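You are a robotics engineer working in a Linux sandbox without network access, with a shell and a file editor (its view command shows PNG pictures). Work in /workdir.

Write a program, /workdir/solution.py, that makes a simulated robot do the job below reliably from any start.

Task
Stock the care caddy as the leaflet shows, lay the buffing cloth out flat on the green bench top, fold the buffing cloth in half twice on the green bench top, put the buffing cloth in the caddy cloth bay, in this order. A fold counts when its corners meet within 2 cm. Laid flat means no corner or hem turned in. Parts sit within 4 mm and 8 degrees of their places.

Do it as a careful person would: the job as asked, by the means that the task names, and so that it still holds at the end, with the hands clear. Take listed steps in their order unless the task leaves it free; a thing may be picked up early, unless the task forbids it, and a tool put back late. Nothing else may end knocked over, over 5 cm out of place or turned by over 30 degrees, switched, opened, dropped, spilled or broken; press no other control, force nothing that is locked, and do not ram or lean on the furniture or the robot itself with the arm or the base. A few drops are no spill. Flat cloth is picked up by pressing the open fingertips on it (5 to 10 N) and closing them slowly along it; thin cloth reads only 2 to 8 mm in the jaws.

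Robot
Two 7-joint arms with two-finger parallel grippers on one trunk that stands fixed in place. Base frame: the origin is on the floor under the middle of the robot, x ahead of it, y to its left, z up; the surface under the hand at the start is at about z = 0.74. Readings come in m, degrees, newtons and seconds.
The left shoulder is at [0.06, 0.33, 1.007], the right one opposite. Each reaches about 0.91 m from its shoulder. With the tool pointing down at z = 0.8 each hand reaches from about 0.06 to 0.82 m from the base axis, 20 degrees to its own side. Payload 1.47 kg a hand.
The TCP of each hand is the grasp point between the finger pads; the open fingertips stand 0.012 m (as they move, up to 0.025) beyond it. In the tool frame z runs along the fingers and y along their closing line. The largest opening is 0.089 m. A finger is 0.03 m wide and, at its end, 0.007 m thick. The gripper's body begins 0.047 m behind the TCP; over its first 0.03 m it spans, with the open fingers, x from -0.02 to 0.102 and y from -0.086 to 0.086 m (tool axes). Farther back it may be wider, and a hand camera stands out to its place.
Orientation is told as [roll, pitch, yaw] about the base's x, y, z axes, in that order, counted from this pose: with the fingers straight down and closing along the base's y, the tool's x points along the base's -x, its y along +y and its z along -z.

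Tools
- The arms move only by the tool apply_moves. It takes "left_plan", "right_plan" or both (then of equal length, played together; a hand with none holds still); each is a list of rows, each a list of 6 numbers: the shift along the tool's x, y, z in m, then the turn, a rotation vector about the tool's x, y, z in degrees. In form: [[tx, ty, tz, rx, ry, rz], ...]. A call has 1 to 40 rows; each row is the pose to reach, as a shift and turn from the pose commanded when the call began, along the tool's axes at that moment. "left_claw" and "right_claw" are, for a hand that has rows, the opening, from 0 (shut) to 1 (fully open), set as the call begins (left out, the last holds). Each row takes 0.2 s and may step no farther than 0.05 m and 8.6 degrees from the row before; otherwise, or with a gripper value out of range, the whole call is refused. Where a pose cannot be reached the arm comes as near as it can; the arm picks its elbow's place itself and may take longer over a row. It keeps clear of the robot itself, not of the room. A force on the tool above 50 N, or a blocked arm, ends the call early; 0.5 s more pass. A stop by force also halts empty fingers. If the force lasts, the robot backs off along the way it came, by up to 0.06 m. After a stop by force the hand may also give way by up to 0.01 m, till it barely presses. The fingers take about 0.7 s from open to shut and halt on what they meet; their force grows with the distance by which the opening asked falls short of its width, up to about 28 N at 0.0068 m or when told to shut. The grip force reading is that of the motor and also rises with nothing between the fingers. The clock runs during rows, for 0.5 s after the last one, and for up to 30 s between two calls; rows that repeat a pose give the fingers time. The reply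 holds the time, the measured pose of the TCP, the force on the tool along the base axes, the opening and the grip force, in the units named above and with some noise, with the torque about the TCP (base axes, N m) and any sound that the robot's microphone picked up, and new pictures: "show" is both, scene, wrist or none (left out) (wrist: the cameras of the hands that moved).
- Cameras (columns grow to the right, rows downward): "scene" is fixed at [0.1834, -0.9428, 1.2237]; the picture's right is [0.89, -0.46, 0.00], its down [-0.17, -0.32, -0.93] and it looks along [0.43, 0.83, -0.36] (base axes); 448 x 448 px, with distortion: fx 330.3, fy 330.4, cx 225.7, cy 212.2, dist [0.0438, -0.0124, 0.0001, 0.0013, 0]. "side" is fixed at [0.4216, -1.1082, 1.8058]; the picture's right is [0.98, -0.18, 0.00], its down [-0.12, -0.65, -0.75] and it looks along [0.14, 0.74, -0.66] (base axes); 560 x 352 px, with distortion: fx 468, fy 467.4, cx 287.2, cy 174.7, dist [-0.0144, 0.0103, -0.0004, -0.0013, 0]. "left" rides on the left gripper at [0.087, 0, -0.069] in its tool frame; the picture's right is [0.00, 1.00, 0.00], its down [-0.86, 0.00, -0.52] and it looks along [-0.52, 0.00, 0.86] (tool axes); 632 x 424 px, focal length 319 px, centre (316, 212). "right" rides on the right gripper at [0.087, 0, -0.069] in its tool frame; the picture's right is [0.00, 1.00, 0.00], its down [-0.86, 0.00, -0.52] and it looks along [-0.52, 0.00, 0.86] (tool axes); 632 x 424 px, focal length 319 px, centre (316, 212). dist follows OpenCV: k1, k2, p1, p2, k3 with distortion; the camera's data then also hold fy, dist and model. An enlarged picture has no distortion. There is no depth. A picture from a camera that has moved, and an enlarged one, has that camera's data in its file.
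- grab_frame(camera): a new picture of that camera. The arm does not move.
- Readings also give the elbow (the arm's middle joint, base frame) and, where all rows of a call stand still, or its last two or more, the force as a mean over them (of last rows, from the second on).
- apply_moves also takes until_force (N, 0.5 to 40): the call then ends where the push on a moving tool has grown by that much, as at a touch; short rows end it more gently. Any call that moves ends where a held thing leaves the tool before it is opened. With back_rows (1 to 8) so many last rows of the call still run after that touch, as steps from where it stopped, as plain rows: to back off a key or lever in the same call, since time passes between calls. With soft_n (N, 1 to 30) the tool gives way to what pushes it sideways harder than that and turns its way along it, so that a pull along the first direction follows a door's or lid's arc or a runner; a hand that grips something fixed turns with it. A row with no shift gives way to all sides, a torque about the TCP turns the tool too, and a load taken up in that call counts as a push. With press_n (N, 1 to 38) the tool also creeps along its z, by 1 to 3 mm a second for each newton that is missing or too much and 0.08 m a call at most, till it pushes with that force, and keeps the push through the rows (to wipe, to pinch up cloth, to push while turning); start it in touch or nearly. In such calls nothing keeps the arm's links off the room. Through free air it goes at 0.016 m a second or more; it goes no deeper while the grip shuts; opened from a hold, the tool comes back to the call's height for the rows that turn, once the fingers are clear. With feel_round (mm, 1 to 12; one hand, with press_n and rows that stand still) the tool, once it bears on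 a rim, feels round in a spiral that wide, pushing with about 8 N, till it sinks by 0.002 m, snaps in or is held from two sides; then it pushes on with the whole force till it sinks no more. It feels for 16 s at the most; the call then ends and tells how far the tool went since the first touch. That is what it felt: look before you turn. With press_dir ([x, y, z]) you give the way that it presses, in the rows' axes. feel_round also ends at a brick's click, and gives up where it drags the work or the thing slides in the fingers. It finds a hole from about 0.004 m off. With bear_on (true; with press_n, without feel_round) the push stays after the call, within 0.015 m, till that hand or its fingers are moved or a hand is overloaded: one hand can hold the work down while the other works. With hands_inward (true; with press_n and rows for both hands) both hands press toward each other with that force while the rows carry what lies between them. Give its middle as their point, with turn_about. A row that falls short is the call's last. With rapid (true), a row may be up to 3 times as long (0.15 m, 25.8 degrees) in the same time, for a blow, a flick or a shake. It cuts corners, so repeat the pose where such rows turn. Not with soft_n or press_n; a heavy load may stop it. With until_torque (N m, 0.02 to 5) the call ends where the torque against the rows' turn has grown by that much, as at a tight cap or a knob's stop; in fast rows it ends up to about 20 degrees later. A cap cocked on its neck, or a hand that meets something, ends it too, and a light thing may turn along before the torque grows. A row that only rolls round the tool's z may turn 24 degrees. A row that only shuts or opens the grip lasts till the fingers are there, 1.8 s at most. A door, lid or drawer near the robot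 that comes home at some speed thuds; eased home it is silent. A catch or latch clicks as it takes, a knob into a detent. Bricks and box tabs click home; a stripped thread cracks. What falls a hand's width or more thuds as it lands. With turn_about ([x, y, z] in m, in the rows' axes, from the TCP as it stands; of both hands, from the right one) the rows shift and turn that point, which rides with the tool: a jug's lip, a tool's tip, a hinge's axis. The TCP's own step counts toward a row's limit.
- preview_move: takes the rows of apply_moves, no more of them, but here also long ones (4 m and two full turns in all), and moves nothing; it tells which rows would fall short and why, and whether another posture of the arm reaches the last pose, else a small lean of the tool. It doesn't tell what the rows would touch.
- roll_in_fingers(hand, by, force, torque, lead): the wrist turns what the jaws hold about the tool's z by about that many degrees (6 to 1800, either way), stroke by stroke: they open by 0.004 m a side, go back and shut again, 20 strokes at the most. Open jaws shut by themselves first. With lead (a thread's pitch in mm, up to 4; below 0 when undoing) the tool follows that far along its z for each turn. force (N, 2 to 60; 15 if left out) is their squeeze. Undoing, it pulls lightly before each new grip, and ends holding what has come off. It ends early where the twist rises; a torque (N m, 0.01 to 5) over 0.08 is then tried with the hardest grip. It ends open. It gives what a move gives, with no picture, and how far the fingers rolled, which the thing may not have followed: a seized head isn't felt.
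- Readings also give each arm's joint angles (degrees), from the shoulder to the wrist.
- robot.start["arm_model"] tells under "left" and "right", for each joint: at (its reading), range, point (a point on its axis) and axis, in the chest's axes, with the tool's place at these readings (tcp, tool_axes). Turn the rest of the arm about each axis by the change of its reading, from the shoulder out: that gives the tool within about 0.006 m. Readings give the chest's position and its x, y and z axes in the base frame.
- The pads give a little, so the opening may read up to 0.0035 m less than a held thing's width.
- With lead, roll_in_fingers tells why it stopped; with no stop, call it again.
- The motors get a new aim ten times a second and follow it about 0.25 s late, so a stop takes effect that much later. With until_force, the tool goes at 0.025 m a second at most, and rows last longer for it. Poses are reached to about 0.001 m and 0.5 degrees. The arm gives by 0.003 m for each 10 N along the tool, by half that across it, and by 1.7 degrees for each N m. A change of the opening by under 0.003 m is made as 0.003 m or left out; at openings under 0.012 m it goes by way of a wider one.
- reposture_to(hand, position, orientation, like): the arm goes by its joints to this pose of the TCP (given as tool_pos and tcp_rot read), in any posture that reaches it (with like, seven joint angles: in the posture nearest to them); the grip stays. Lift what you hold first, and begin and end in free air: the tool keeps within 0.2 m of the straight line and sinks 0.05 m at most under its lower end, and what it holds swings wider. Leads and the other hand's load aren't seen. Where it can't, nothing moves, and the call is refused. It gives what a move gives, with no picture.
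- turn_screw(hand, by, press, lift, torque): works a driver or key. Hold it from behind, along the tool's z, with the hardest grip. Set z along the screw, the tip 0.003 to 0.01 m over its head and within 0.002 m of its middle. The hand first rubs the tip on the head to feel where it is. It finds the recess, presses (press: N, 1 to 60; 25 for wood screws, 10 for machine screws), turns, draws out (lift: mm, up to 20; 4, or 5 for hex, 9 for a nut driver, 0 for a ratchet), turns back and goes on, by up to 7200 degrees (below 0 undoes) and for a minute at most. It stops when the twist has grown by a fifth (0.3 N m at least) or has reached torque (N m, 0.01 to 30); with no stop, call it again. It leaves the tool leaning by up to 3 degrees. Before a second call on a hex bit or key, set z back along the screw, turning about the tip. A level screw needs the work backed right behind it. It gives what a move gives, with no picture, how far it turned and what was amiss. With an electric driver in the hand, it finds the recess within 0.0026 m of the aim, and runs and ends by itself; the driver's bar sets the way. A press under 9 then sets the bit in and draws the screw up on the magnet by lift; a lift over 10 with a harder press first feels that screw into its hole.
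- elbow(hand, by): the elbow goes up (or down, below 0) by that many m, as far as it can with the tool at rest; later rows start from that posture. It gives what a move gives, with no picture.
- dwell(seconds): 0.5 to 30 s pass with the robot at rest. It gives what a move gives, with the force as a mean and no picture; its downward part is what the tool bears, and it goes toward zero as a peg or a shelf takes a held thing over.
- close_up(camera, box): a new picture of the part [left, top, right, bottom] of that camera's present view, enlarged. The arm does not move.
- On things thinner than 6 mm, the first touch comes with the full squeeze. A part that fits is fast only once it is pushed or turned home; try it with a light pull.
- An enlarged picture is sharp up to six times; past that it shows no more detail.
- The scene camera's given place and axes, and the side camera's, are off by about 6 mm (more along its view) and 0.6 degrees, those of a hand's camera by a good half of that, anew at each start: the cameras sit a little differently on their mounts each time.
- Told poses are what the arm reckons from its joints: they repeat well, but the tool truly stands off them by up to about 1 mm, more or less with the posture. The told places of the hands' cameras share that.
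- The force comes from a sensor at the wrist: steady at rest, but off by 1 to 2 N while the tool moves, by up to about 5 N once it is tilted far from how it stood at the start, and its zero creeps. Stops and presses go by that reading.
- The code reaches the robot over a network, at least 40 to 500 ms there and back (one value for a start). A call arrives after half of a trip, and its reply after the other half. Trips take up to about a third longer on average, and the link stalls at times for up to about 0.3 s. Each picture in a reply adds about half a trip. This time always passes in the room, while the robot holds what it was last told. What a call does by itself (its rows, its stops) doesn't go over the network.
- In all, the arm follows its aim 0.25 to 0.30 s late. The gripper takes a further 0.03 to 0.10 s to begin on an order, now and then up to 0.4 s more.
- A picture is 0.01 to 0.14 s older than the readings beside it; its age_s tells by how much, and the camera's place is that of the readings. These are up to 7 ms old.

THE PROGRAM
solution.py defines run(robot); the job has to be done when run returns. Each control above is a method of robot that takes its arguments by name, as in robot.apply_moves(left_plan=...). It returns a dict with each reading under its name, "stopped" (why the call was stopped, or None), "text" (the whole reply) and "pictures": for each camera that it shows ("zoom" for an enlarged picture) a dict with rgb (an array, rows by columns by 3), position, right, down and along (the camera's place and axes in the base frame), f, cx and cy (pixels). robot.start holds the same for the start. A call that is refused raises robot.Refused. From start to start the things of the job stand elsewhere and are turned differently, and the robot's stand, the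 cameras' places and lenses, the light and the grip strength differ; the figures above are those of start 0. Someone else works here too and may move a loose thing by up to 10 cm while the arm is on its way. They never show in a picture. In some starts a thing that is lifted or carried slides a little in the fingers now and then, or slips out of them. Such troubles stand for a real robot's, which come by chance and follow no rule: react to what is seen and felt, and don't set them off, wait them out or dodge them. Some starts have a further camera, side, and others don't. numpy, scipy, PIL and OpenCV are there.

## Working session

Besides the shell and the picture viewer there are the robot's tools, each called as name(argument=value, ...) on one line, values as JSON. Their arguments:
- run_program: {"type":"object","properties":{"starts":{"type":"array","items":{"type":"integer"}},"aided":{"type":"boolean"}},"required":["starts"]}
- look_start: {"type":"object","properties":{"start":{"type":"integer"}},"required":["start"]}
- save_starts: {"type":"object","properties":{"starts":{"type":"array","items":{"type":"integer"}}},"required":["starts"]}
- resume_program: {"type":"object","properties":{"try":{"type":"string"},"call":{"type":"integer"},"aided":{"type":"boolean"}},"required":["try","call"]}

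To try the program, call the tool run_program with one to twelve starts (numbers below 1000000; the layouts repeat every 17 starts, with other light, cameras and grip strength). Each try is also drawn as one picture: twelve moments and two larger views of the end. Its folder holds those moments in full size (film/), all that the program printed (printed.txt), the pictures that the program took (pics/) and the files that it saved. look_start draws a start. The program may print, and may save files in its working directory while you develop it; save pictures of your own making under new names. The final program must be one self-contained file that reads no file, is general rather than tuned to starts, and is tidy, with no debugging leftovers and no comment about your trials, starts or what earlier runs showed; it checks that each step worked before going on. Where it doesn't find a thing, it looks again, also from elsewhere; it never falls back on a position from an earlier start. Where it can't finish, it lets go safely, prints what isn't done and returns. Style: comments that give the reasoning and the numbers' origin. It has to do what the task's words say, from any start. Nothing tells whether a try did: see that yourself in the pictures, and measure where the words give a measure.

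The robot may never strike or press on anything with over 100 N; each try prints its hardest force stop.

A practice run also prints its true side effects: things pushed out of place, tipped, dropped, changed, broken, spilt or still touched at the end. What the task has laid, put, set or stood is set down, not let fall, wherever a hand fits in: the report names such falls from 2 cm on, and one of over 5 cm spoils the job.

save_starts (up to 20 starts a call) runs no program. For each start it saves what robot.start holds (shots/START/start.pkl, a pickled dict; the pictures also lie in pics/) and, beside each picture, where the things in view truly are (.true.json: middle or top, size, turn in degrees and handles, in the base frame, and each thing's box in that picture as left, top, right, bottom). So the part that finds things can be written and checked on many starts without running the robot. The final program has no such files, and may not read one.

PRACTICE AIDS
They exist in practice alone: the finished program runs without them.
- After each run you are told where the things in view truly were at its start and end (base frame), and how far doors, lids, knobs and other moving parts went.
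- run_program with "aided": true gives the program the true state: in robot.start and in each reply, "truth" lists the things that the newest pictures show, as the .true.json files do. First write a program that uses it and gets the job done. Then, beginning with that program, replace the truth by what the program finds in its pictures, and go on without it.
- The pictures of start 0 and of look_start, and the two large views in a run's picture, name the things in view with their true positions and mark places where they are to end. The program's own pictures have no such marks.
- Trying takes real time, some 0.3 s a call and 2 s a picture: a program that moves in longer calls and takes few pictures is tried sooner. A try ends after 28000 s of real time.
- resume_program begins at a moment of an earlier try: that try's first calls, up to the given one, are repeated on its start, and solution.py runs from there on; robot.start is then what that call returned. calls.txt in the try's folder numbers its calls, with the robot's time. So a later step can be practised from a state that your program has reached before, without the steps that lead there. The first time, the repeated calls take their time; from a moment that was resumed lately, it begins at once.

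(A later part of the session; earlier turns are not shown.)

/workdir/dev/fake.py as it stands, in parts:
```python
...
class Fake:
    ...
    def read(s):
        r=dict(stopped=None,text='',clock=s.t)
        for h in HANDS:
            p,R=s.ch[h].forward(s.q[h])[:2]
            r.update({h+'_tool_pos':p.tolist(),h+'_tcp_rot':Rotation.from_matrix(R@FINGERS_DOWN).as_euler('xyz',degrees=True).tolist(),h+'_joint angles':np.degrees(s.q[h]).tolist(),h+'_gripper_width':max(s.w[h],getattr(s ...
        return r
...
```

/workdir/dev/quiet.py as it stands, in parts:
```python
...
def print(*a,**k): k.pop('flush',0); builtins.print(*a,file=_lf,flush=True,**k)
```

```bash
cd /workdir; sed -n 448,522p dev/old_g_cloth.txt; for s in 19 20 24 28; do grep -B1 -A4 " away " runs/083_start$s/log.txt | cut -c1-250; done
```

```text
        raise Failed("neither hand can get at an end of the folded cloth")

    def put_away(self, outline):
        """Lift the folded cloth by a deep bite at a fold, the last one if it can be, which wraps all the layers. Hanging,
        they fan out. So their hems are drawn over the caddy's rim, which combs them together, and trailed into the bay.
        It comes in from the front, where the opening hand stays clear of the bottles."""
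        self.bench.check_caddy()
        caddy, corners, middles = self.bench.caddy, outline.quadrangle()[0], outline.middles()
        bay, way = caddy.point(Caddy.BAY, Caddy.BAY_FLOOR), heading(np.degrees(caddy.pose[2]))
        taken = self.variant("taken3", 0.055)
        rim, end, hanging = at(bay - Caddy.BAY_HALF * way, Caddy.TOP), bay + (SIDE / 4 - taken) * way, SIDE / 2 - taken
        comb = rim + (hanging - self.variant("lap", 0.015)) * UP
        for spine in self.spines[::-1]:
            i = np.argmax(middles @ spine)
            edge, out = at(middles[i], BENCH), unit(np.cross(corners[i] - corners[i - 1], UP))
            points = [edge - (taken + 0.02) * out + 0.06 * UP, edge - (taken + 0.06) * out + (hanging + 0.045) * UP,
                      comb - 0.05 * way, comb + 0.04 * way, rim + (hanging + 0.003) * (0.8 * way + 0.6 * UP),
                      end - 0.015 * way + 0.045 * UP, end + taken / 2 * way]
            plan = self.edge_plan(edge, -out, taken, points, wrap(bearing(way) - bearing(out)), taken)
            if plan is not None:
                (hand, path), = plan[0].items()
                self.debug("away", [], edge, (len(plan[0].get("left", ())) / 1e3, bearing(out) / 1e3))
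                if self.scoop(plan, -out, taken, thickest=0.02):
                    self.spot, self.wiped = bay, []
                    self.carry({hand: path[2:-1] + [(path[-1][0] - taken / 2 * way + 0.012 * UP, path[-1][1])]})
                    self.debug("laid", self.holding)
                    # The bite is undone as it was made, which spreads the pleat out again.
                    self.rig.grip(hand, 0, rows=4, press_n=3)
                    self.slide({hand: way}, np.linspace(0.005, taken, 4), 3)
                    self.lift_off()
                return
        raise Failed("neither hand has a clear way to the bay")

    def edge_plan(self, edge, inward, taken, points, turned, last_opening):
        """A plan for one hand to take so much of an edge and to go on through the points; or None. It
        turns when the cloth hangs free. The hand is chosen that stays more upright."""
        points, openings = [at(edge + (taken - self.BESIDE) / 2 * inward, BENCH)] + points, (taken + self.BESIDE, last_opening)
        options = [(round(path[1][1][2, 2] + path[-1][1][2, 2], 2), hand, path) for hand in HANDS[::-1]
                   for path in self.routes(hand, points, bearing(inward), turned, openings, turning=(3, 4))]
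        for _, hand, path in sorted(options, key=lambda o: o[0]):
            self.bench.park(OTHER[hand])
            plan = self.plan({hand: [path]})
            if plan is not None:
                return plan
        return None

    def scoop(self, plan, inward, taken, thickest):
        """Pinch up all the layers at an edge; from above, a pinch gets the top one alone. One finger holds them down, and
        the other, set on the bench beside the edge, pushes them up into a pleat. False, with the hand clear, if that fails."""
        rig, bite, ((hand, path),) = self.rig, taken + self.BESIDE, plan[0].items()
        # Tipped by 2 degrees, the outer finger is lower by the layers' thickness under the inner one.
        path[1] = path[1][0], turn(np.cross(inward, UP), np.radians(2)) @ path[1][1]
        self.press_on(*plan, bite=bite, press=5)
        self.slide({hand: inward}, np.linspace(bite, 0, 5), 5)
        rig.grip(hand, 0, rows=4, press_n=5)
        self.debug("scoop", [hand])
        # The hem may butt on the outer finger and prop the jaws open. Met aslant, it folds.
        for twist in (20, -20, 35):
            if rig.opening(hand) > thickest:
                rig.grip(hand, 0.018, rows=3, press_n=2)
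                rot = turn(UP, np.radians(twist)) @ path[1][1]
                rig.go(hand, self.fingertip(hand) - tip_length(0.01) * rot[:, 2], rot, anyway=True)
                rig.grip(hand, 0, rows=5, press_n=5)
                self.debug("scoop", [hand])
        if self.variant("least", 0.0025) < rig.opening(hand) <= thickest:
            return True
        self.slide({hand: -inward}, np.linspace(0.012, bite + 0.01, 4), 3)
        self.lift_off()
        return False

    def in_bay(self, outline):
        caddy = self.bench.caddy
        local = (np.c_[outline.points, np.zeros(len(outline.points))] - caddy.point(Caddy.BAY, 0)) @ turn(UP, caddy.pose[2])
        return np.abs(local).max() < Caddy.BAY_HALF + 0.002

#233 t=428 LOOK folds=2 open=0.25 whole=True sides [148, 148, 150, 148] stray 3 mid [549, 289] truth [[618, 362, 752], [565, 295, 751], [623, 355, 741], [626, 358, 754]] 0.26 0.777 apart 88
#236 t=437 away [544, 215, 740] [9, -92]
#245 t=452 scoop l[548, 269, 747] yaw178 ln2 sw-34 F[0.1, -1.7, 6.0] w9.2
#248 t=463 laid l[600, -144, 760] yaw271 ln10 sw-55 F[-0.9, -0.5, 3.5] w6.7
#259 t=480 LOOK folds=2 open=0.23 whole=True sides [148, 137, 146, 137] stray 5 mid [578, -139] truth [[516, -64, 757], [517, -76, 759], [516, -62, 747], [517, -61, 757]] 0.24 0.769 apart 18
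DONE
   ! 321 head pan, tilt: [4.1, 58.7]
#321 t=566 away [522, 203, 740] [9, -83]
   ! 322 head pan, tilt: [4.1, 58.7]
   ! 323 head pan, tilt: [4.1, 58.7]
   ! 324 head pan, tilt: [4.1, 58.7]
   ! 325 head pan, tilt: [4.1, 58.7]
#482 t=896 LOOK folds=2 open=0.26 whole=True sides [149, 147, 149, 152] stray 4 mid [505, 340] truth [[573, 415, 742], [575, 415, 749], [566, 411, 749], [570, 412, 741]] 0.27 0.758 apart 11
#486 t=905 away [507, 265, 740] [9, -89]
#496 t=921 scoop l[507, 322, 744] yaw181 ln2 sw-31 F[1.1, -2.6, 5.8] w10.8
#499 t=931 laid l[552, -35, 756] yaw270 ln0 sw-64 F[0.7, -1.8, 1.6] w9.7
#510 t=948 LOOK folds=2 open=0.24 whole=True sides [147, 137, 149, 139] stray 7 mid [521, -35] truth [[452, 38, 747], [449, 34, 755], [464, 34, 755], [450, 33, 747]] 0.25 0.771 apart 16
DONE
#370 t=811 LOOK folds=2 open=0.25 whole=True sides [143, 149, 150, 151] stray 5 mid [603, 338] truth [[671, 414, 741], [669, 394, 751], [629, 394, 763], [641, 403, 741]] 0.26 0.777 apart 51
#373 t=820 away [608, 264, 740] [9, -89]
#383 t=836 scoop l[608, 320, 744] yaw181 ln2 sw-30 F[-0.2, -0.1, 4.1] w6.3
#386 t=848 laid l[651, -35, 756] yaw270 ln0 sw-48 F[-0.4, -0.9, 3.2] w6.0
#397 t=867 LOOK folds=2 open=0.24 whole=True sides [153, 146, 144, 141] stray 6 mid [621, -38] truth [[555, 41, 748], [564, 27, 750], [576, 11, 776], [553, 38, 747]] 0.26 0.776 apart 46
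DONE
```

```bash
cd /workdir; python3 - <<'EOF'
import glob,re,numpy as np
from scipy.spatial.distance import cdist
for d in sorted(glob.glob('runs/0[3-9]*_*')):
    try: L=open(d+'/log.txt').read().split('\n')
    except: continue
    if not d[5:8] in ('036','048','083','098','068','054'): continue
    out=[]; last=None; act=''
    for l in L:
        if 'LOOK' in l:
            m=re.search(r'folds=(\w+) .*truth (\[\[.*?\]\])',l)
            if not m: continue
            C=np.array(eval(m[2])); f=m[1]
            if f!=last and f in '12' or 'away' in act and f=='2':
                D=cdist(C,C); H=cdist(C[:,:2],C[:,:2])
                g=lambda D: round(D.max()) if f=='2' else round(min(max(D[0,1],D[2,3]),max(D[0,3],D[1,2])))
                out.append(f"{'B' if 'away' in act else 'F'+f}:{g(H)}/{g(D)}")
            last=f; act=''
        elif ' away ' in l: act='away'
    if out: print(d[5:],*out)
EOF
sed -n 402,447p dev/old_g_cloth.txt
```

```text
036_start0 F1:6/6
036_start1 F1:12/12
036_start15 F1:7/9
036_start2 F1:4/6
048_start0 F1:77/81 F2:90/90 B:89/90
048_start10 F1:90/91 F2:186/186
048_start12 F1:66/71 F2:64/65 B:65/65
048_start13 F1:67/67
048_start15 F1:21/21 F2:32/41 B:51/52
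048_start2 F1:65/65 F2:105/110 B:89/91
048_start3 F1:74/74 F2:55/55 B:62/62
048_start4 F1:47/50 F2:42/42 B:52/54
048_start5 F1:62/63 F2:63/63 B:54/60
048_start7 F1:37/39 F2:59/60 B:55/55
054_start2 F1:4/7 F2:199/199
068_start5 F1:6/6 F2:8/14 B:43/47
083_start18 F1:30/36 F2:145/145
083_start19 F1:9/19 F2:88/88 B:15/18
083_start20 F1:13/19 F2:41/42 B:54/55
083_start21 F1:28/33
083_start22 F1:9/9 F2:179/180
083_start24 F1:9/9 F2:10/11 B:15/16
083_start26 F1:26/26
083_start28 F1:32/32 F2:47/51 B:37/46
098_start17 F1:23/23
098_start18 F1:5/11
098_start20 F1:11/11 F2:17/24
098_start21 F1:11/11 F2:17/21 B:72/78
    def fold_first(self, outline):
        """Both hands pinch up a middle line at its ends. The halves fall together, and are trailed
        onto the bench to make a strip that lies across in front of the robot."""
        middles = outline.middles()
        # The arms only go together with the left hand 15 to 135 degrees from straight ahead of the right.
        lines = sorted((sorted(middles[i::2], key=lambda p: -p @ heading(75)) for i in (0, 1)), key=lambda e: e[1][1] - e[0][1])
        for way, farther, (left, right) in itertools.product((heading(180), heading(0)), (0.02, -0.02, 0.06), lines):
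            line, half = bearing(left - right), np.linalg.norm(left - right) / 2 - 0.016
            target = self.middle + (farther, 0, 0)
            routes = {}
            for hand, side in zip(HANDS, (1, -1)):
                point = at((left + right) / 2 + side * half * heading(line), BENCH)
                end = target + (0, side * (half - 0.002), 0) + (SIDE / 4 - self.BITE / 2) * way
                points = [point, point + 0.12 * UP, end + (SIDE / 2 + 0.01) * (UP - way),
                          end - 0.04 * way + 0.028 * UP, end + 0.01 * UP, end + 0.012 * way + 0.01 * UP]
                routes[hand] = self.routes(hand, points, line + 90, 90 - line)
            plan = self.plan(routes)
            if plan is not None:
                self.debug("fold", [], np.array([line, bearing(way), farther * 1e3]) / 1e3)
                self.press_on(*plan)
                if self.shut():
                    self.folds, self.spines, self.spot, self.wiped = 1, [way], target, []
                    self.carry({hand: path[2:-1] for hand, path in plan[0].items()})
                    self.unroll(plan[0])
                return
        raise Failed("the hands cannot get at the cloth's middle line")

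    def fold_again(self, outline):
        """One hand takes an end of the strip, and lays it on the other end: the right on the left, so that the fold faces the caddy."""
        middles, taken = outline.middles(), self.variant("taken2", 0.028)
        ends = sorted(max(middles[0::2], middles[1::2], key=lambda e: np.linalg.norm(e[0] - e[1])), key=lambda p: p[1])
        for hem, target in (ends, ends[::-1]):
            way = unit(target - hem)
            start, end = at(hem + taken * way, BENCH), at(target - taken * way, BENCH)
            # An arc of this height keeps the half that is turned over just slack, so that the other half lies still.
            arc = [start + share * (end - start) + 0.357 * np.linalg.norm(end - start) * UP for share in (0.35, 0.65)]
            points = arc + [end + 0.012 * UP, end + (taken + 0.02) * way + 0.008 * UP]
            plan = self.edge_plan(hem, way, taken, points, 0, 0.02)
            if plan is not None:
                self.debug("again", [], hem, (len(plan[0].get("left", ())) / 1e3,))
                if self.scoop(plan, way, taken, self.PROPPED):
                    self.folds, self.spot, self.wiped = 2, (hem + 3 * target) / 4, []
                    self.spines.append(-way)
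                    self.carry({hand: path[2:-1] for hand, path in plan[0].items()})
                    self.unroll(plan[0])
                return
```

```bash
cd /workdir; grep -n "ARMS\|! " runs/098_start29/log.txt | cut -c1-220 | head -24; grep -h "ARMS" runs/0[3-9]*/log.txt | awk '{print $2}' | sort -n | uniq -c | head -30; sed -n 128,134p runs/098_start29/calls.txt | cut -c1-300; head -40 runs/098_start18/log.txt | cut -c1-220
```

```text
34:   ARMS 0.043 [[40.0, 39.0, -68.0, 128.0, 52.0, 49.0, -73.0], [44.0, 19.0, 15.0, 69.0, -15.0, 78.0, 36.0]]
35:   ! 132 stopped in row 15 (left hand): the arm was blocked (arm near the other arm); the commanded pose is now the measured one
41:   ARMS 0.038 [[42.0, 43.0, -71.0, 128.0, 56.0, 51.0, -75.0], [39.0, 15.0, 19.0, 75.0, -14.0, 77.0, 36.0]]
42:   ! 147 right hand out of reach, approached as far as the arm can: row 14 (row 14: the arm would meet the other arm; short by 0.008 m and 1.0 degrees)
43:   ! 147 stopped in row 14 (left hand): the arm was blocked (arm near the other arm); the commanded pose is now the measured one
49:   ARMS 0.033 [[46.0, 54.0, -77.0, 127.0, 65.0, 60.0, -80.0], [34.0, 11.0, 21.0, 81.0, -12.0, 75.0, 36.0]]
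50:   ! 162 right hand out of reach, approached as far as the arm can: row 13 (row 13: the arm would meet the other arm; short by 0.005 m and 0.0 degrees)
51:   ! 162 stopped in row 14 (left hand): the arm was blocked (arm near the other arm); the commanded pose is now the measured one
75:   ARMS 0.043 [[41.0, 42.0, -70.0, 128.0, 55.0, 50.0, -75.0], [29.0, 17.0, 33.0, 74.0, -19.0, 78.0, 39.0]]
76:   ! 244 stopped in row 14 (left hand): the arm was blocked (arm near the other arm); the commanded pose is now the measured one
82:   ARMS 0.038 [[43.0, 44.0, -71.0, 128.0, 57.0, 51.0, -76.0], [28.0, 16.0, 33.0, 75.0, -19.0, 78.0, 39.0]]
83:   ! 261 right hand out of reach, approached as far as the arm can: row 14 (row 14: the arm would meet the other arm; short by 0.012 m and 1.0 degrees)
84:   ! 261 stopped in row 14 (left hand): the arm was blocked (arm near the other arm); the commanded pose is now the measured one
90:   ARMS 0.039 [[42.0, 44.0, -71.0, 128.0, 58.0, 52.0, -76.0], [28.0, 15.0, 33.0, 76.0, -18.0, 77.0, 38.0]]
91:   ! 278 right hand out of reach, approached as far as the arm can: row 14 (row 14: the arm would meet the other arm; short by 0.009 m and 1.0 degrees)
92:   ! 278 stopped in row 14 (left hand): the arm was blocked (arm near the other arm); the commanded pose is now the measured one
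110:   ARMS 0.041 [[40.0, 40.0, -69.0, 129.0, 53.0, 48.0, -74.0], [32.0, 21.0, 34.0, 68.0, -22.0, 80.0, 40.0]]
111:   ! 334 stopped in row 15 (left hand): the arm was blocked (arm near the other arm); the commanded pose is now the measured one
117:   ARMS 0.036 [[42.0, 43.0, -70.0, 128.0, 56.0, 51.0, -76.0], [30.0, 18.0, 33.0, 72.0, -20.0, 79.0, 39.0]]
118:   ! 351 right hand out of reach, approached as far as the arm can: row 14 (row 14: the arm would meet the other arm; short by 0.007 m and 0.0 degrees)
119:   ! 351 stopped in row 14 (left hand): the arm was blocked (arm near the other arm); the commanded pose is now the measured one
125:   ARMS 0.036 [[44.0, 47.0, -74.0, 128.0, 60.0, 54.0, -77.0], [27.0, 14.0, 33.0, 78.0, -17.0, 77.0, 38.0]]
126:   ! 368 right hand out of reach, approached as far as the arm can: row 14 (row 14: the arm would meet the other arm; short by 0.03 m and 2.0 degrees)
127:   ! 368 stopped in row 14 (left hand): the arm was blocked (arm near the other arm); the commanded pose is now the measured one
      1 -0.028
      1 -0.026
     38 0.013
      1 0.014
      1 0.033
      2 0.036
      2 0.038
      1 0.039
      1 0.041
      2 0.043
128 208.1 s apply_moves
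129 209.6 s apply_moves
130 216.1 s apply_moves
131 221.9 s apply_moves
132 226.5 s apply_moves
133 228.0 s apply_moves
134 229.3 s apply_moves
   WIDE 2 left [ 25.  -6.  -4. 107.  -0.  79.  -9.] [-46. -13.  60. 106.  12.  80. -19.] [0.4804, 0.1726, 1.0698]
   WIDE 3 left [-42. -12.  57. 106.  10.  80. -18.] [ 117.   24. -111.  106.   23.   84.  -28.] [0.4804, 0.1726, 1.0698]
cad [ 631.3 -202.     0. ] 0.05 [] 0.3850000000000008 0.4730000000000001
#19 polish up=True yaw180 p0 sure=0.62 low [ 0.3 -0.5  0. ] 0.83 
     held w=0.0372 dy=-0.4 [0.1 0.3] match 0.77 still 0.77 true [ 0.7 -0.3  0.4] 0
     in: [0. 0.] [ 0.3  0.5 -0.1] misfit 0.03 t 50.3
     seat polish [-0.   0.4  0. ] 0.69 0.92
#34 oil up=True yaw180 p0 sure=0.68 low [-0.5 -0.5  0. ] 0.83 
     held w=0.0292 dy=-0.4 [0.1 0.3] match 0.80 still 0.79 true [ 0.9  0.2 -0.8] 0
     in: [0. 0.] [0.3 0.3 0. ] misfit 0.05 t 70.3
     seat oil [0.1 0.9 0. ] 0.78 0.92
#49 paste up=True yaw240 p0 sure=0.64 low [-0.2  0.1  0. ] 0.69 
     held w=0.0476 dy=-0.7 [-0.5  1.6] match 0.73 still 0.69 true [ 0.7  0.2 -0.5] 0
     in: [0. 0.] [-0.1 -0.1 -0.3] misfit 0.16 t 92.0
     seat paste [-1.2 -0.6  0. ] 0.69 0.89
#64 strings up=True yaw150 p0 sure=0.67 low [ 0.  -0.2  0. ] 0.87 
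     held w=0.022 dy=0.0 [0.8 1.9] match 0.74 still 0.73 true [ 0.4 -0.2 -0.5] 0
     in: [0. 0.] [ 0.5 -0.3  0.1] misfit 0.1 t 110.4
     seat strings [ 0.5 -0.2  0. ] 0.76 0.94
#79 eraser up=True yaw90 p0 sure=0.80 low [-0.1 -0.7  0. ] 0.71 
   ! 83 stopped in row 15 (right hand): the held thing left the tool; the commanded pose is now the measured one
     no carry False
     seat eraser [-4.9  0.5  0. ] 0.55 0.93
     seat eraser [-4.3 -0.4  0. ] 0.5 0.84
     seat eraser [-1.4  2.5  0. ] 0.6 0.91
     seat eraser [-0.4  2.7  0. ] 0.73 0.99
Traceback (most recent call last):
  File "solution.py", line 2669, in run
    Stocker(b).stock()
    ~~~~~~~~~~~~~~~~^^
  File "solution.py", line 1439, in stock
    self.stow(part)
    ~~~~~~~~~^^^^^^
  File "solution.py", line 1447, in stow
    grasp = self.plan(part)
  File "solution.py", line 1499, in plan
    raise Failed(f"the hand cannot get at the {part.name}")
<run_path>.Failed: the hand cannot get at the fret eraser

CLOTH 96
```

```bash
cd /workdir; cat dev/e_stock.py
```

```text
# ---------------------------------------------------------------------------
# Stocking the caddy. The right hand does it all: only it reaches the pockets.
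# ---------------------------------------------------------------------------
class Grasp:
    """A way to hold a part: the hand turned by `yaw` about the part's axis and
    tipped by `pitch` about its closing line, which leaves the pads flat on it.
    `pos` and `rot` are the hand's pose in the part's frame."""

    PLAY = 0.011        # the jaws come down this much wider than the part

    def __init__(self, part, yaw, pitch):
        shape = part.shape
        self.part, self.yaw, self.pitch = part, yaw, pitch
        self.width = 2 * (shape.radius + np.abs(heading(yaw + 90)[:2]) @ shape.core)
        self.rot = attitude(yaw, pitch, yaw + 180)
        tip = tip_length(self.width)
        if part.upright():
            # The middle of what the pads touch lies on the part's axis, and no
            # corner of a fingertip (0.016 m from its middle) comes lower than `hold`.
            behind = min(0.02, (shape.height - part.hold) / 2)
            height = part.hold + behind * -self.rot[2, 2] + 0.016 * abs(self.rot[2, 0])
            self.pos = height * UP - (tip - behind) * self.rot[:, 2]
        else:
            # On a part that lies, the lower corner of the fingertips stops 2 mm
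            # over what it lies on (a part's own x then points down).
            rise = 0.002 + 0.016 * abs(self.rot[0, 0]) - shape.radius - shape.core[0]
            self.pos = np.array([-max(rise, -0.012), 0, 0.5 * shape.height]) - tip * self.rot[:, 2]
        self.origin = None      # at the moment it was taken: a picture, the hand's pose and the part's

    def hand_at(self, foot, axes):
        return foot + axes @ self.pos, axes @ self.rot

    def part_at(self, pos, rot):
        axes = rot @ self.rot.T
        return pos - axes @ self.pos, axes

    def correct(self, hand, part):
        """Take these poses of the hand and of the part for the grasp."""
        self.pos, self.rot = (hand[0] - part[0]) @ part[1], part[1].T @ hand[1]

    def points(self):
        """The part's surface in the tool's frame."""
        mesh = self.part.shape.mesh[:, ::4]
        mesh = np.concatenate([mesh] + [mesh[:-1] + s * np.diff(mesh, axis=0) for s in (0.25, 0.5, 0.75)])
        return (mesh.reshape(-1, 3) - self.pos) @ self.rot


class Stocker:
    ENOUGH = 0.012      # more clearance than this is no better

    def __init__(self, bench):
        self.bench, self.rig = bench, bench.rig

    def stock(self):
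        """Fill the pockets in the leaflet's order. A part that slips, or that
        someone moves, is looked for and taken afresh."""
        for part in self.bench.parts:
            for _ in range(10):
                if not part.seated:
                    self.stow(part)
            if not part.seated:
                raise Failed(f"the {part.name} is not in its pocket")

    def stow(self, part):
        """One try at a part."""
        if part.pose is None:
            self.bench.hunt(part)
        grasp = self.plan(part)
        if not self.pick(grasp):
            return
        if not (self.insert(grasp) if part.upright() else self.stand_up(grasp)):
            self.put_back(grasp)
            self.bench.hunt(part, self.rig.pose("right")[0])
        # A part may also have dropped into its pocket.
        if part.upright() and np.linalg.norm((part.pose[0] - part.seat(self.bench.caddy)[0])[:2]) < 0.03:
            self.check_seat(part)

    # -- choosing how to hold and turn --------------------------------------------
    def choose(self, part, options, opening):
        """Of (key, hand pose) options, the key of the one that is clearest of
        the neighbours and, that given, the least turn away; None if none fits."""
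        points, now, rated = hand_points(opening), self.rig.pose("right")[1], []
        for key, pose in options:
            room = min(self.bench.clearance(points, [pose], part), self.ENOUGH)
            rated.append((room - 0.0006 * np.linalg.norm(rotvec(now.T @ pose[1])), room, key, pose))
        for _, room, key, (pos, rot) in sorted(rated, key=lambda r: -r[0]):
            if room > 0.0015 and self.rig.fits("right", [(pos, rot), (pos + 0.04 * UP, rot)]):
                return key
        return None

    def goal(self, grasp):
        """Where the part is to go, as a pose: into its pocket, turned in any way
        that fits; a fallen part is first stood on a free spot of the bench."""
        part, caddy = grasp.part, self.bench.caddy
        if part.upright():
            foot, axes = part.seat(caddy)
            poses = [(foot, axes @ turn(UP, a)) for a in np.radians(np.arange(0, 360, 10 if part.round else 180))]
        else:
            spots = self.bench.free_spots(part)
            poses = [(foot, turn(UP, a)) for foot in spots for a in np.radians(np.arange(0, 360, 20))]
        return self.choose(part, [(pose, grasp.hand_at(*pose)) for pose in poses], grasp.width + 0.007)

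    def plan(self, part):
        """A grasp that fits both where the part is and where it is to go."""
        if part.upright():
            yaws = range(0, 360, 10 if part.round else 90)
            choices = [[(yaw, pitch) for yaw in yaws for pitch in {size, -size}] for size in (0, 12, 24, 36)]
        else:
            # Half of the quarter turn is taken before it, half after.
            choices = [[(0, size), (180, -size)] for size in (55, 65, 45, 75, 90)]
        for choice in choices:
            grasps = [Grasp(part, *angles) for angles in choice]
            for width in sorted({round(g.width, 4) for g in grasps}):
                options = [(g, g.hand_at(*part.pose)) for g in grasps if round(g.width, 4) == width]
                for _ in range(2):
                    grasp = self.choose(part, options, width + Grasp.PLAY)
                    if grasp is not None and self.goal(grasp) is not None:
                        return grasp
                    options = [option for option in options if option[0] is not grasp]
        raise Failed(f"the hand cannot get at the {part.name}")

    # -- picking ----------------------------------------------------------------
    def over(self, pose, height=HOVER):
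        pose = at(pose[0], max(height, pose[0][2] + 0.03)), pose[1]
        return self.bench.leant("right", *pose) or pose

    def pick(self, grasp):
        """Take the part. False if it is not where it was, or the way is not clear any more."""
        bench, rig, part = self.bench, self.rig, grasp.part
        opening, before = grasp.width + Grasp.PLAY, part.pose
        bench.travel("right", self.over(grasp.hand_at(*before)), grip=opening, hold=1)
        if part not in bench.note_parts(hand_view(rig, "right"), [p for p in bench.parts if not p.seated]):
            bench.hunt(part)
            return False
        if part.pose[1][:, 0] @ before[1][:, 0] < -0.7:      # the eraser looks alike from both ends
            part.pose = part.pose[0], turn(UP, np.pi) @ part.pose[1]
        pos, rot = grasp.hand_at(*part.pose)
        if (np.linalg.norm(part.pose[0] - before[0]) > 0.012 or np.abs(part.pose[1] - before[1]).max() > 0.3
                or bench.clearance(hand_points(opening), [(pos, rot)], part) < 0.0012):
            return False
        # Quickly to just over the part, then slowly enough to stop at a touch.
        top = max(body[:, 2].max() for body in part.shape.bodies(*part.pose))
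        above = at(pos, top + tip_length(opening) + 0.012), rot
        rig.play({"right": [self.over((pos, rot), rig.pose("right")[0][2]), above]})
        stopped = rig.go("right", pos, rot, step=0.01, until_force=5)["stopped"]
        view = hand_view(rig, "right")
        pose, agreed = part.refine(view, view.free, part.pose, 0.005)
        self.debug0(locals())
        if not stopped and agreed > 0.3 and np.linalg.norm(pose[0] - part.pose[0]) < 0.003:
            rig.grip("right", 0.0)
            if abs(rig.opening("right") - grasp.width + 0.0015) < 0.004:
                self.note_grasp(grasp, (pose[0] + part.pose[0]) / 2)
                return True
            rig.grip("right", opening)
        rig.go("right", *above)
        return False

    def note_grasp(self, grasp, foot):
        """Record how the part sits in the jaws, which have drawn it to their middle."""
        part, (pos, rot) = grasp.part, self.rig.pose("right")
        closing, axes = at(rot[:, 1], 0), part.pose[1]
        if not (part.round and part.upright()):
            axes = turn(UP, np.radians(bearing(closing) - bearing(axes @ grasp.rot[:, 1]))) @ axes
        foot = foot + closing * ((pos - foot) @ closing)
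        # The pocket will be judged by the camera, so the middle is taken as that sees it.
        view = hand_view(self.rig, "right")
        shift = part.shape.fit(view, lambda v: (foot + v[0] * closing, axes), [0.0], view.free, prior=300)[0]
        part.pose = foot + np.clip(shift[0], -0.001, 0.001) * closing, axes
        grasp.correct((pos, rot), part.pose)
        grasp.origin = view, (pos, rot), part.pose
        self.dy = shift[0]

    def holds(self, grasp, view):
        """Whether the part is still held well enough; the grasp is brought up to date.
        The camera rides with the hand, so unless the part has slid or turned between
        the pads, its edges and print are on the same pixels as when it was taken."""
        rig, shape = self.rig, grasp.part.shape
        if abs(rig.opening("right") - grasp.width + 0.0015) > 0.004:
            return False
        first, (pos, rot), (foot, axes) = grasp.origin
        pivot = pos + (tip_length(grasp.width) - 0.012) * rot[:, 2]
        points, normals = foot + shape.surface[0] @ axes.T, shape.surface[1] @ axes.T
        points = points[(((first.pos - points) * normals).sum(1) > 0)
                        & (first.sample(first.free, first.project(points)) > 0.99)]
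        before, after = first.sample(first.edges(), first.project(points)), view.edges()
        before = unit(before - before.mean())

        def moved(values):
            tipped = turn(rot[:, 1], values[1])
            return tipped, pivot - tipped @ (pivot + values[0] * axes[:, 2])

        def score(rows):
            pixels = first.project(np.array([points @ r.T + p for r, p in map(moved, rows)], np.float32))
            seen = view.sample(after, pixels)
            seen -= seen.mean(1, keepdims=True)
            return seen @ before / np.maximum(np.linalg.norm(seen, axis=1), 1e-6)

        trials = level_grid((-0.003, -0.2), (0.016, 0.2), (0.001, 0.02), 0).reshape(-1, 3)[:, :2]
        values, match = climb(score, trials[np.argmax(score(trials))], (0.0005, 0.01))
        still = score(np.zeros((1, 2)))[0]
        self.debug(locals())
        if match < still + 0.1:
            values = np.zeros(2)
        if match < 0.4 or values[0] > 0.014 or abs(values[1]) > 0.19:
            return False
        tipped, shift = moved(values)
        grasp.correct((pos, rot), (tipped @ foot + shift, tipped @ axes))
        return True

    # -- carrying and putting down ------------------------------------------------
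    def carry(self, grasp, goal):
        """Take the part to that pose, as low as the other things allow: it falls less if it slips."""
        bench, rig = self.bench, self.rig
        start, end = rig.pose("right"), grasp.hand_at(*goal)
        points = np.vstack([hand_points(grasp.width, 0.016), grasp.points()])
        needed = min(0.8 * bench.clearance(points, [end], grasp.part), self.ENOUGH)
        for raised in np.arange(0.006, 0.15, 0.012):
            path = [bench.leant("right", at(start[0], max(start[0][2], end[0][2] + raised)), start[1]),
                    bench.leant("right", end[0] + raised * UP, end[1]), end]
            lifted = None if None in path else rig.way({"right": path[:1]}, lenient=True)[1]
            spins = lifted and rig.way({"right": path[1:]}, lifted, lenient=True)[0]
            print("     carry",round(raised,3),[p is None for p in path],spins) if spins is None else 0
            if spins is not None:
                rows = rig.rows({"right": path[0]}, {"right": path[1:2]}, 0.008, 4.0, spins)["right"]
                if bench.clearance(points, rows, grasp.part) >= min(needed, 0.8 * bench.clearance(points, path[:1], grasp.part)):
                    return not (rig.go("right", *path[0], step=0.02)["stopped"]
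                                or rig.play({"right": path[1:]}, step=0.03, hold=1)["stopped"])
        return False

    def insert(self, grasp):
        """Carry the part to its pocket and lower it in. False if it is still in the hand, or lost."""
        bench, rig, part = self.bench, self.rig, grasp.part
        goal = self.goal(grasp)
        if goal is None or not self.carry(grasp, (at(goal[0], Caddy.TOP + 0.016), goal[1])):
            print('     no carry',goal is None)
            return False
        # Pocket and part are seen by one camera from the same distance, so its errors and the arm's drop out.
        view = hand_view(rig, "right")
        if not self.holds(grasp, view):
            return False
        part.pose = grasp.part_at(*rig.pose("right"))
        if not bench.recheck_caddy(view):
            return False
        seat, axes = part.seat(bench.caddy)[0], goal[1]
        if not part.round:
            axes = bench.caddy.axes() @ turn(UP, np.pi * (axes[:, 0] @ bench.caddy.axes()[:, 0] < 0))
        # The hand wanders by about 0.5 mm, so a part that catches on the rim gets a second
        # try at the same place, and then at places round it, as far apart as the pocket's play.
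        misses = [np.zeros(3)] * 2 + [0.0015 * heading(a) for a in (0, 180, 60, 240, 120, 300)]
        for miss in misses + [0.003 * heading(a) for a in range(0, 360, 45)]:
            above, down = (grasp.hand_at(at(seat + miss, z), axes) for z in (Caddy.TOP + 0.003, seat[2] - 0.003))
            rig.play({"right": [(at(rig.pose("right")[0], max(above[0][2], rig.pose("right")[0][2])), above[1]),
                                above]}, step=0.02)
            rig.go("right", *down, step=0.005, until_force=5)
            self.debug2(locals())
            if rig.opening("right") < grasp.width - 0.006:
                return False
            # On the rim the rounded foot sinks by 4 mm at most.
            if grasp.part_at(*rig.pose("right"))[0][2] < Caddy.TOP - 0.008:
                self.release(grasp, grasp.width + 0.007)
                part.pose = seat, axes
                return True
        return False

    def stand_up(self, grasp):
        """Turn a fallen part upright in the air and stand it on the bench."""
        rig, part = self.rig, grasp.part
        goal = self.goal(grasp)
        if goal is None:
            return False
        end = grasp.hand_at(*goal)
        high = HOVER + 0.06
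        path = [(at(rig.pose("right")[0], high), rig.pose("right")[1]), (at(end[0], high), end[1]),
                (end[0] + 0.02 * UP, end[1])]
        lifted = rig.way({"right": path[:1]})[1]
        if lifted is None or rig.way({"right": path[1:]}, lifted)[0] is None:
            return False
        if rig.go("right", *path[0], step=0.025)["stopped"] or rig.play({"right": path[1:]}, step=0.025)["stopped"]:
            return False
        rig.go("right", end[0] - 0.005 * UP, end[1], step=0.005, until_force=4)
        self.release(grasp, grasp.width + 0.014)
        part.pose = goal
        return True

    def release(self, grasp, opening):
        """Open, and draw the hand straight up off the part."""
        self.rig.grip("right", opening)
        pos, rot = self.rig.pose("right")
        self.rig.play({"right": [(pos + 0.04 * UP, rot), self.over((pos, rot), HOVER + 0.015)]}, hold=1)

    def put_back(self, grasp):
        """Set whatever is still in the jaws down where the part came from. It
        may hang far lower than it was taken, so the hand feels its way down."""
        rig = self.rig
        if rig.opening("right") > 0.005:
            (pos, rot), origin = rig.pose("right"), grasp.origin[1]
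            if np.linalg.norm((pos - origin[0])[:2]) > 0.005:
                high = HOVER + 0.07
                rig.go("right", *self.over((pos, rot), high), step=0.025)
                rig.play({"right": [self.over(origin, high), (origin[0] + 0.06 * UP, origin[1])]}, step=0.025)
            rig.go("right", *origin, step=0.01, until_force=4)
        self.release(grasp, grasp.width + Grasp.PLAY)
        grasp.part.pose = None

    def check_seat(self, part):
        """Look whether the part stands in its pocket; if not, find where it is."""
        bench, rig = self.bench, self.rig
        for yaw in (None, 200, 100, 290):
            part.pose, part.seated = part.seat(bench.caddy), True
            if yaw is not None:
                bench.travel("right", self.over((part.pose[0], attitude(yaw)), HOVER + 0.015), hold=1)
            view = hand_view(rig, "right")
            bench.recheck_caddy(view)
            if bench.shows_seated(view, part):
                return
        part.seated = False
        bench.hunt(part)
```

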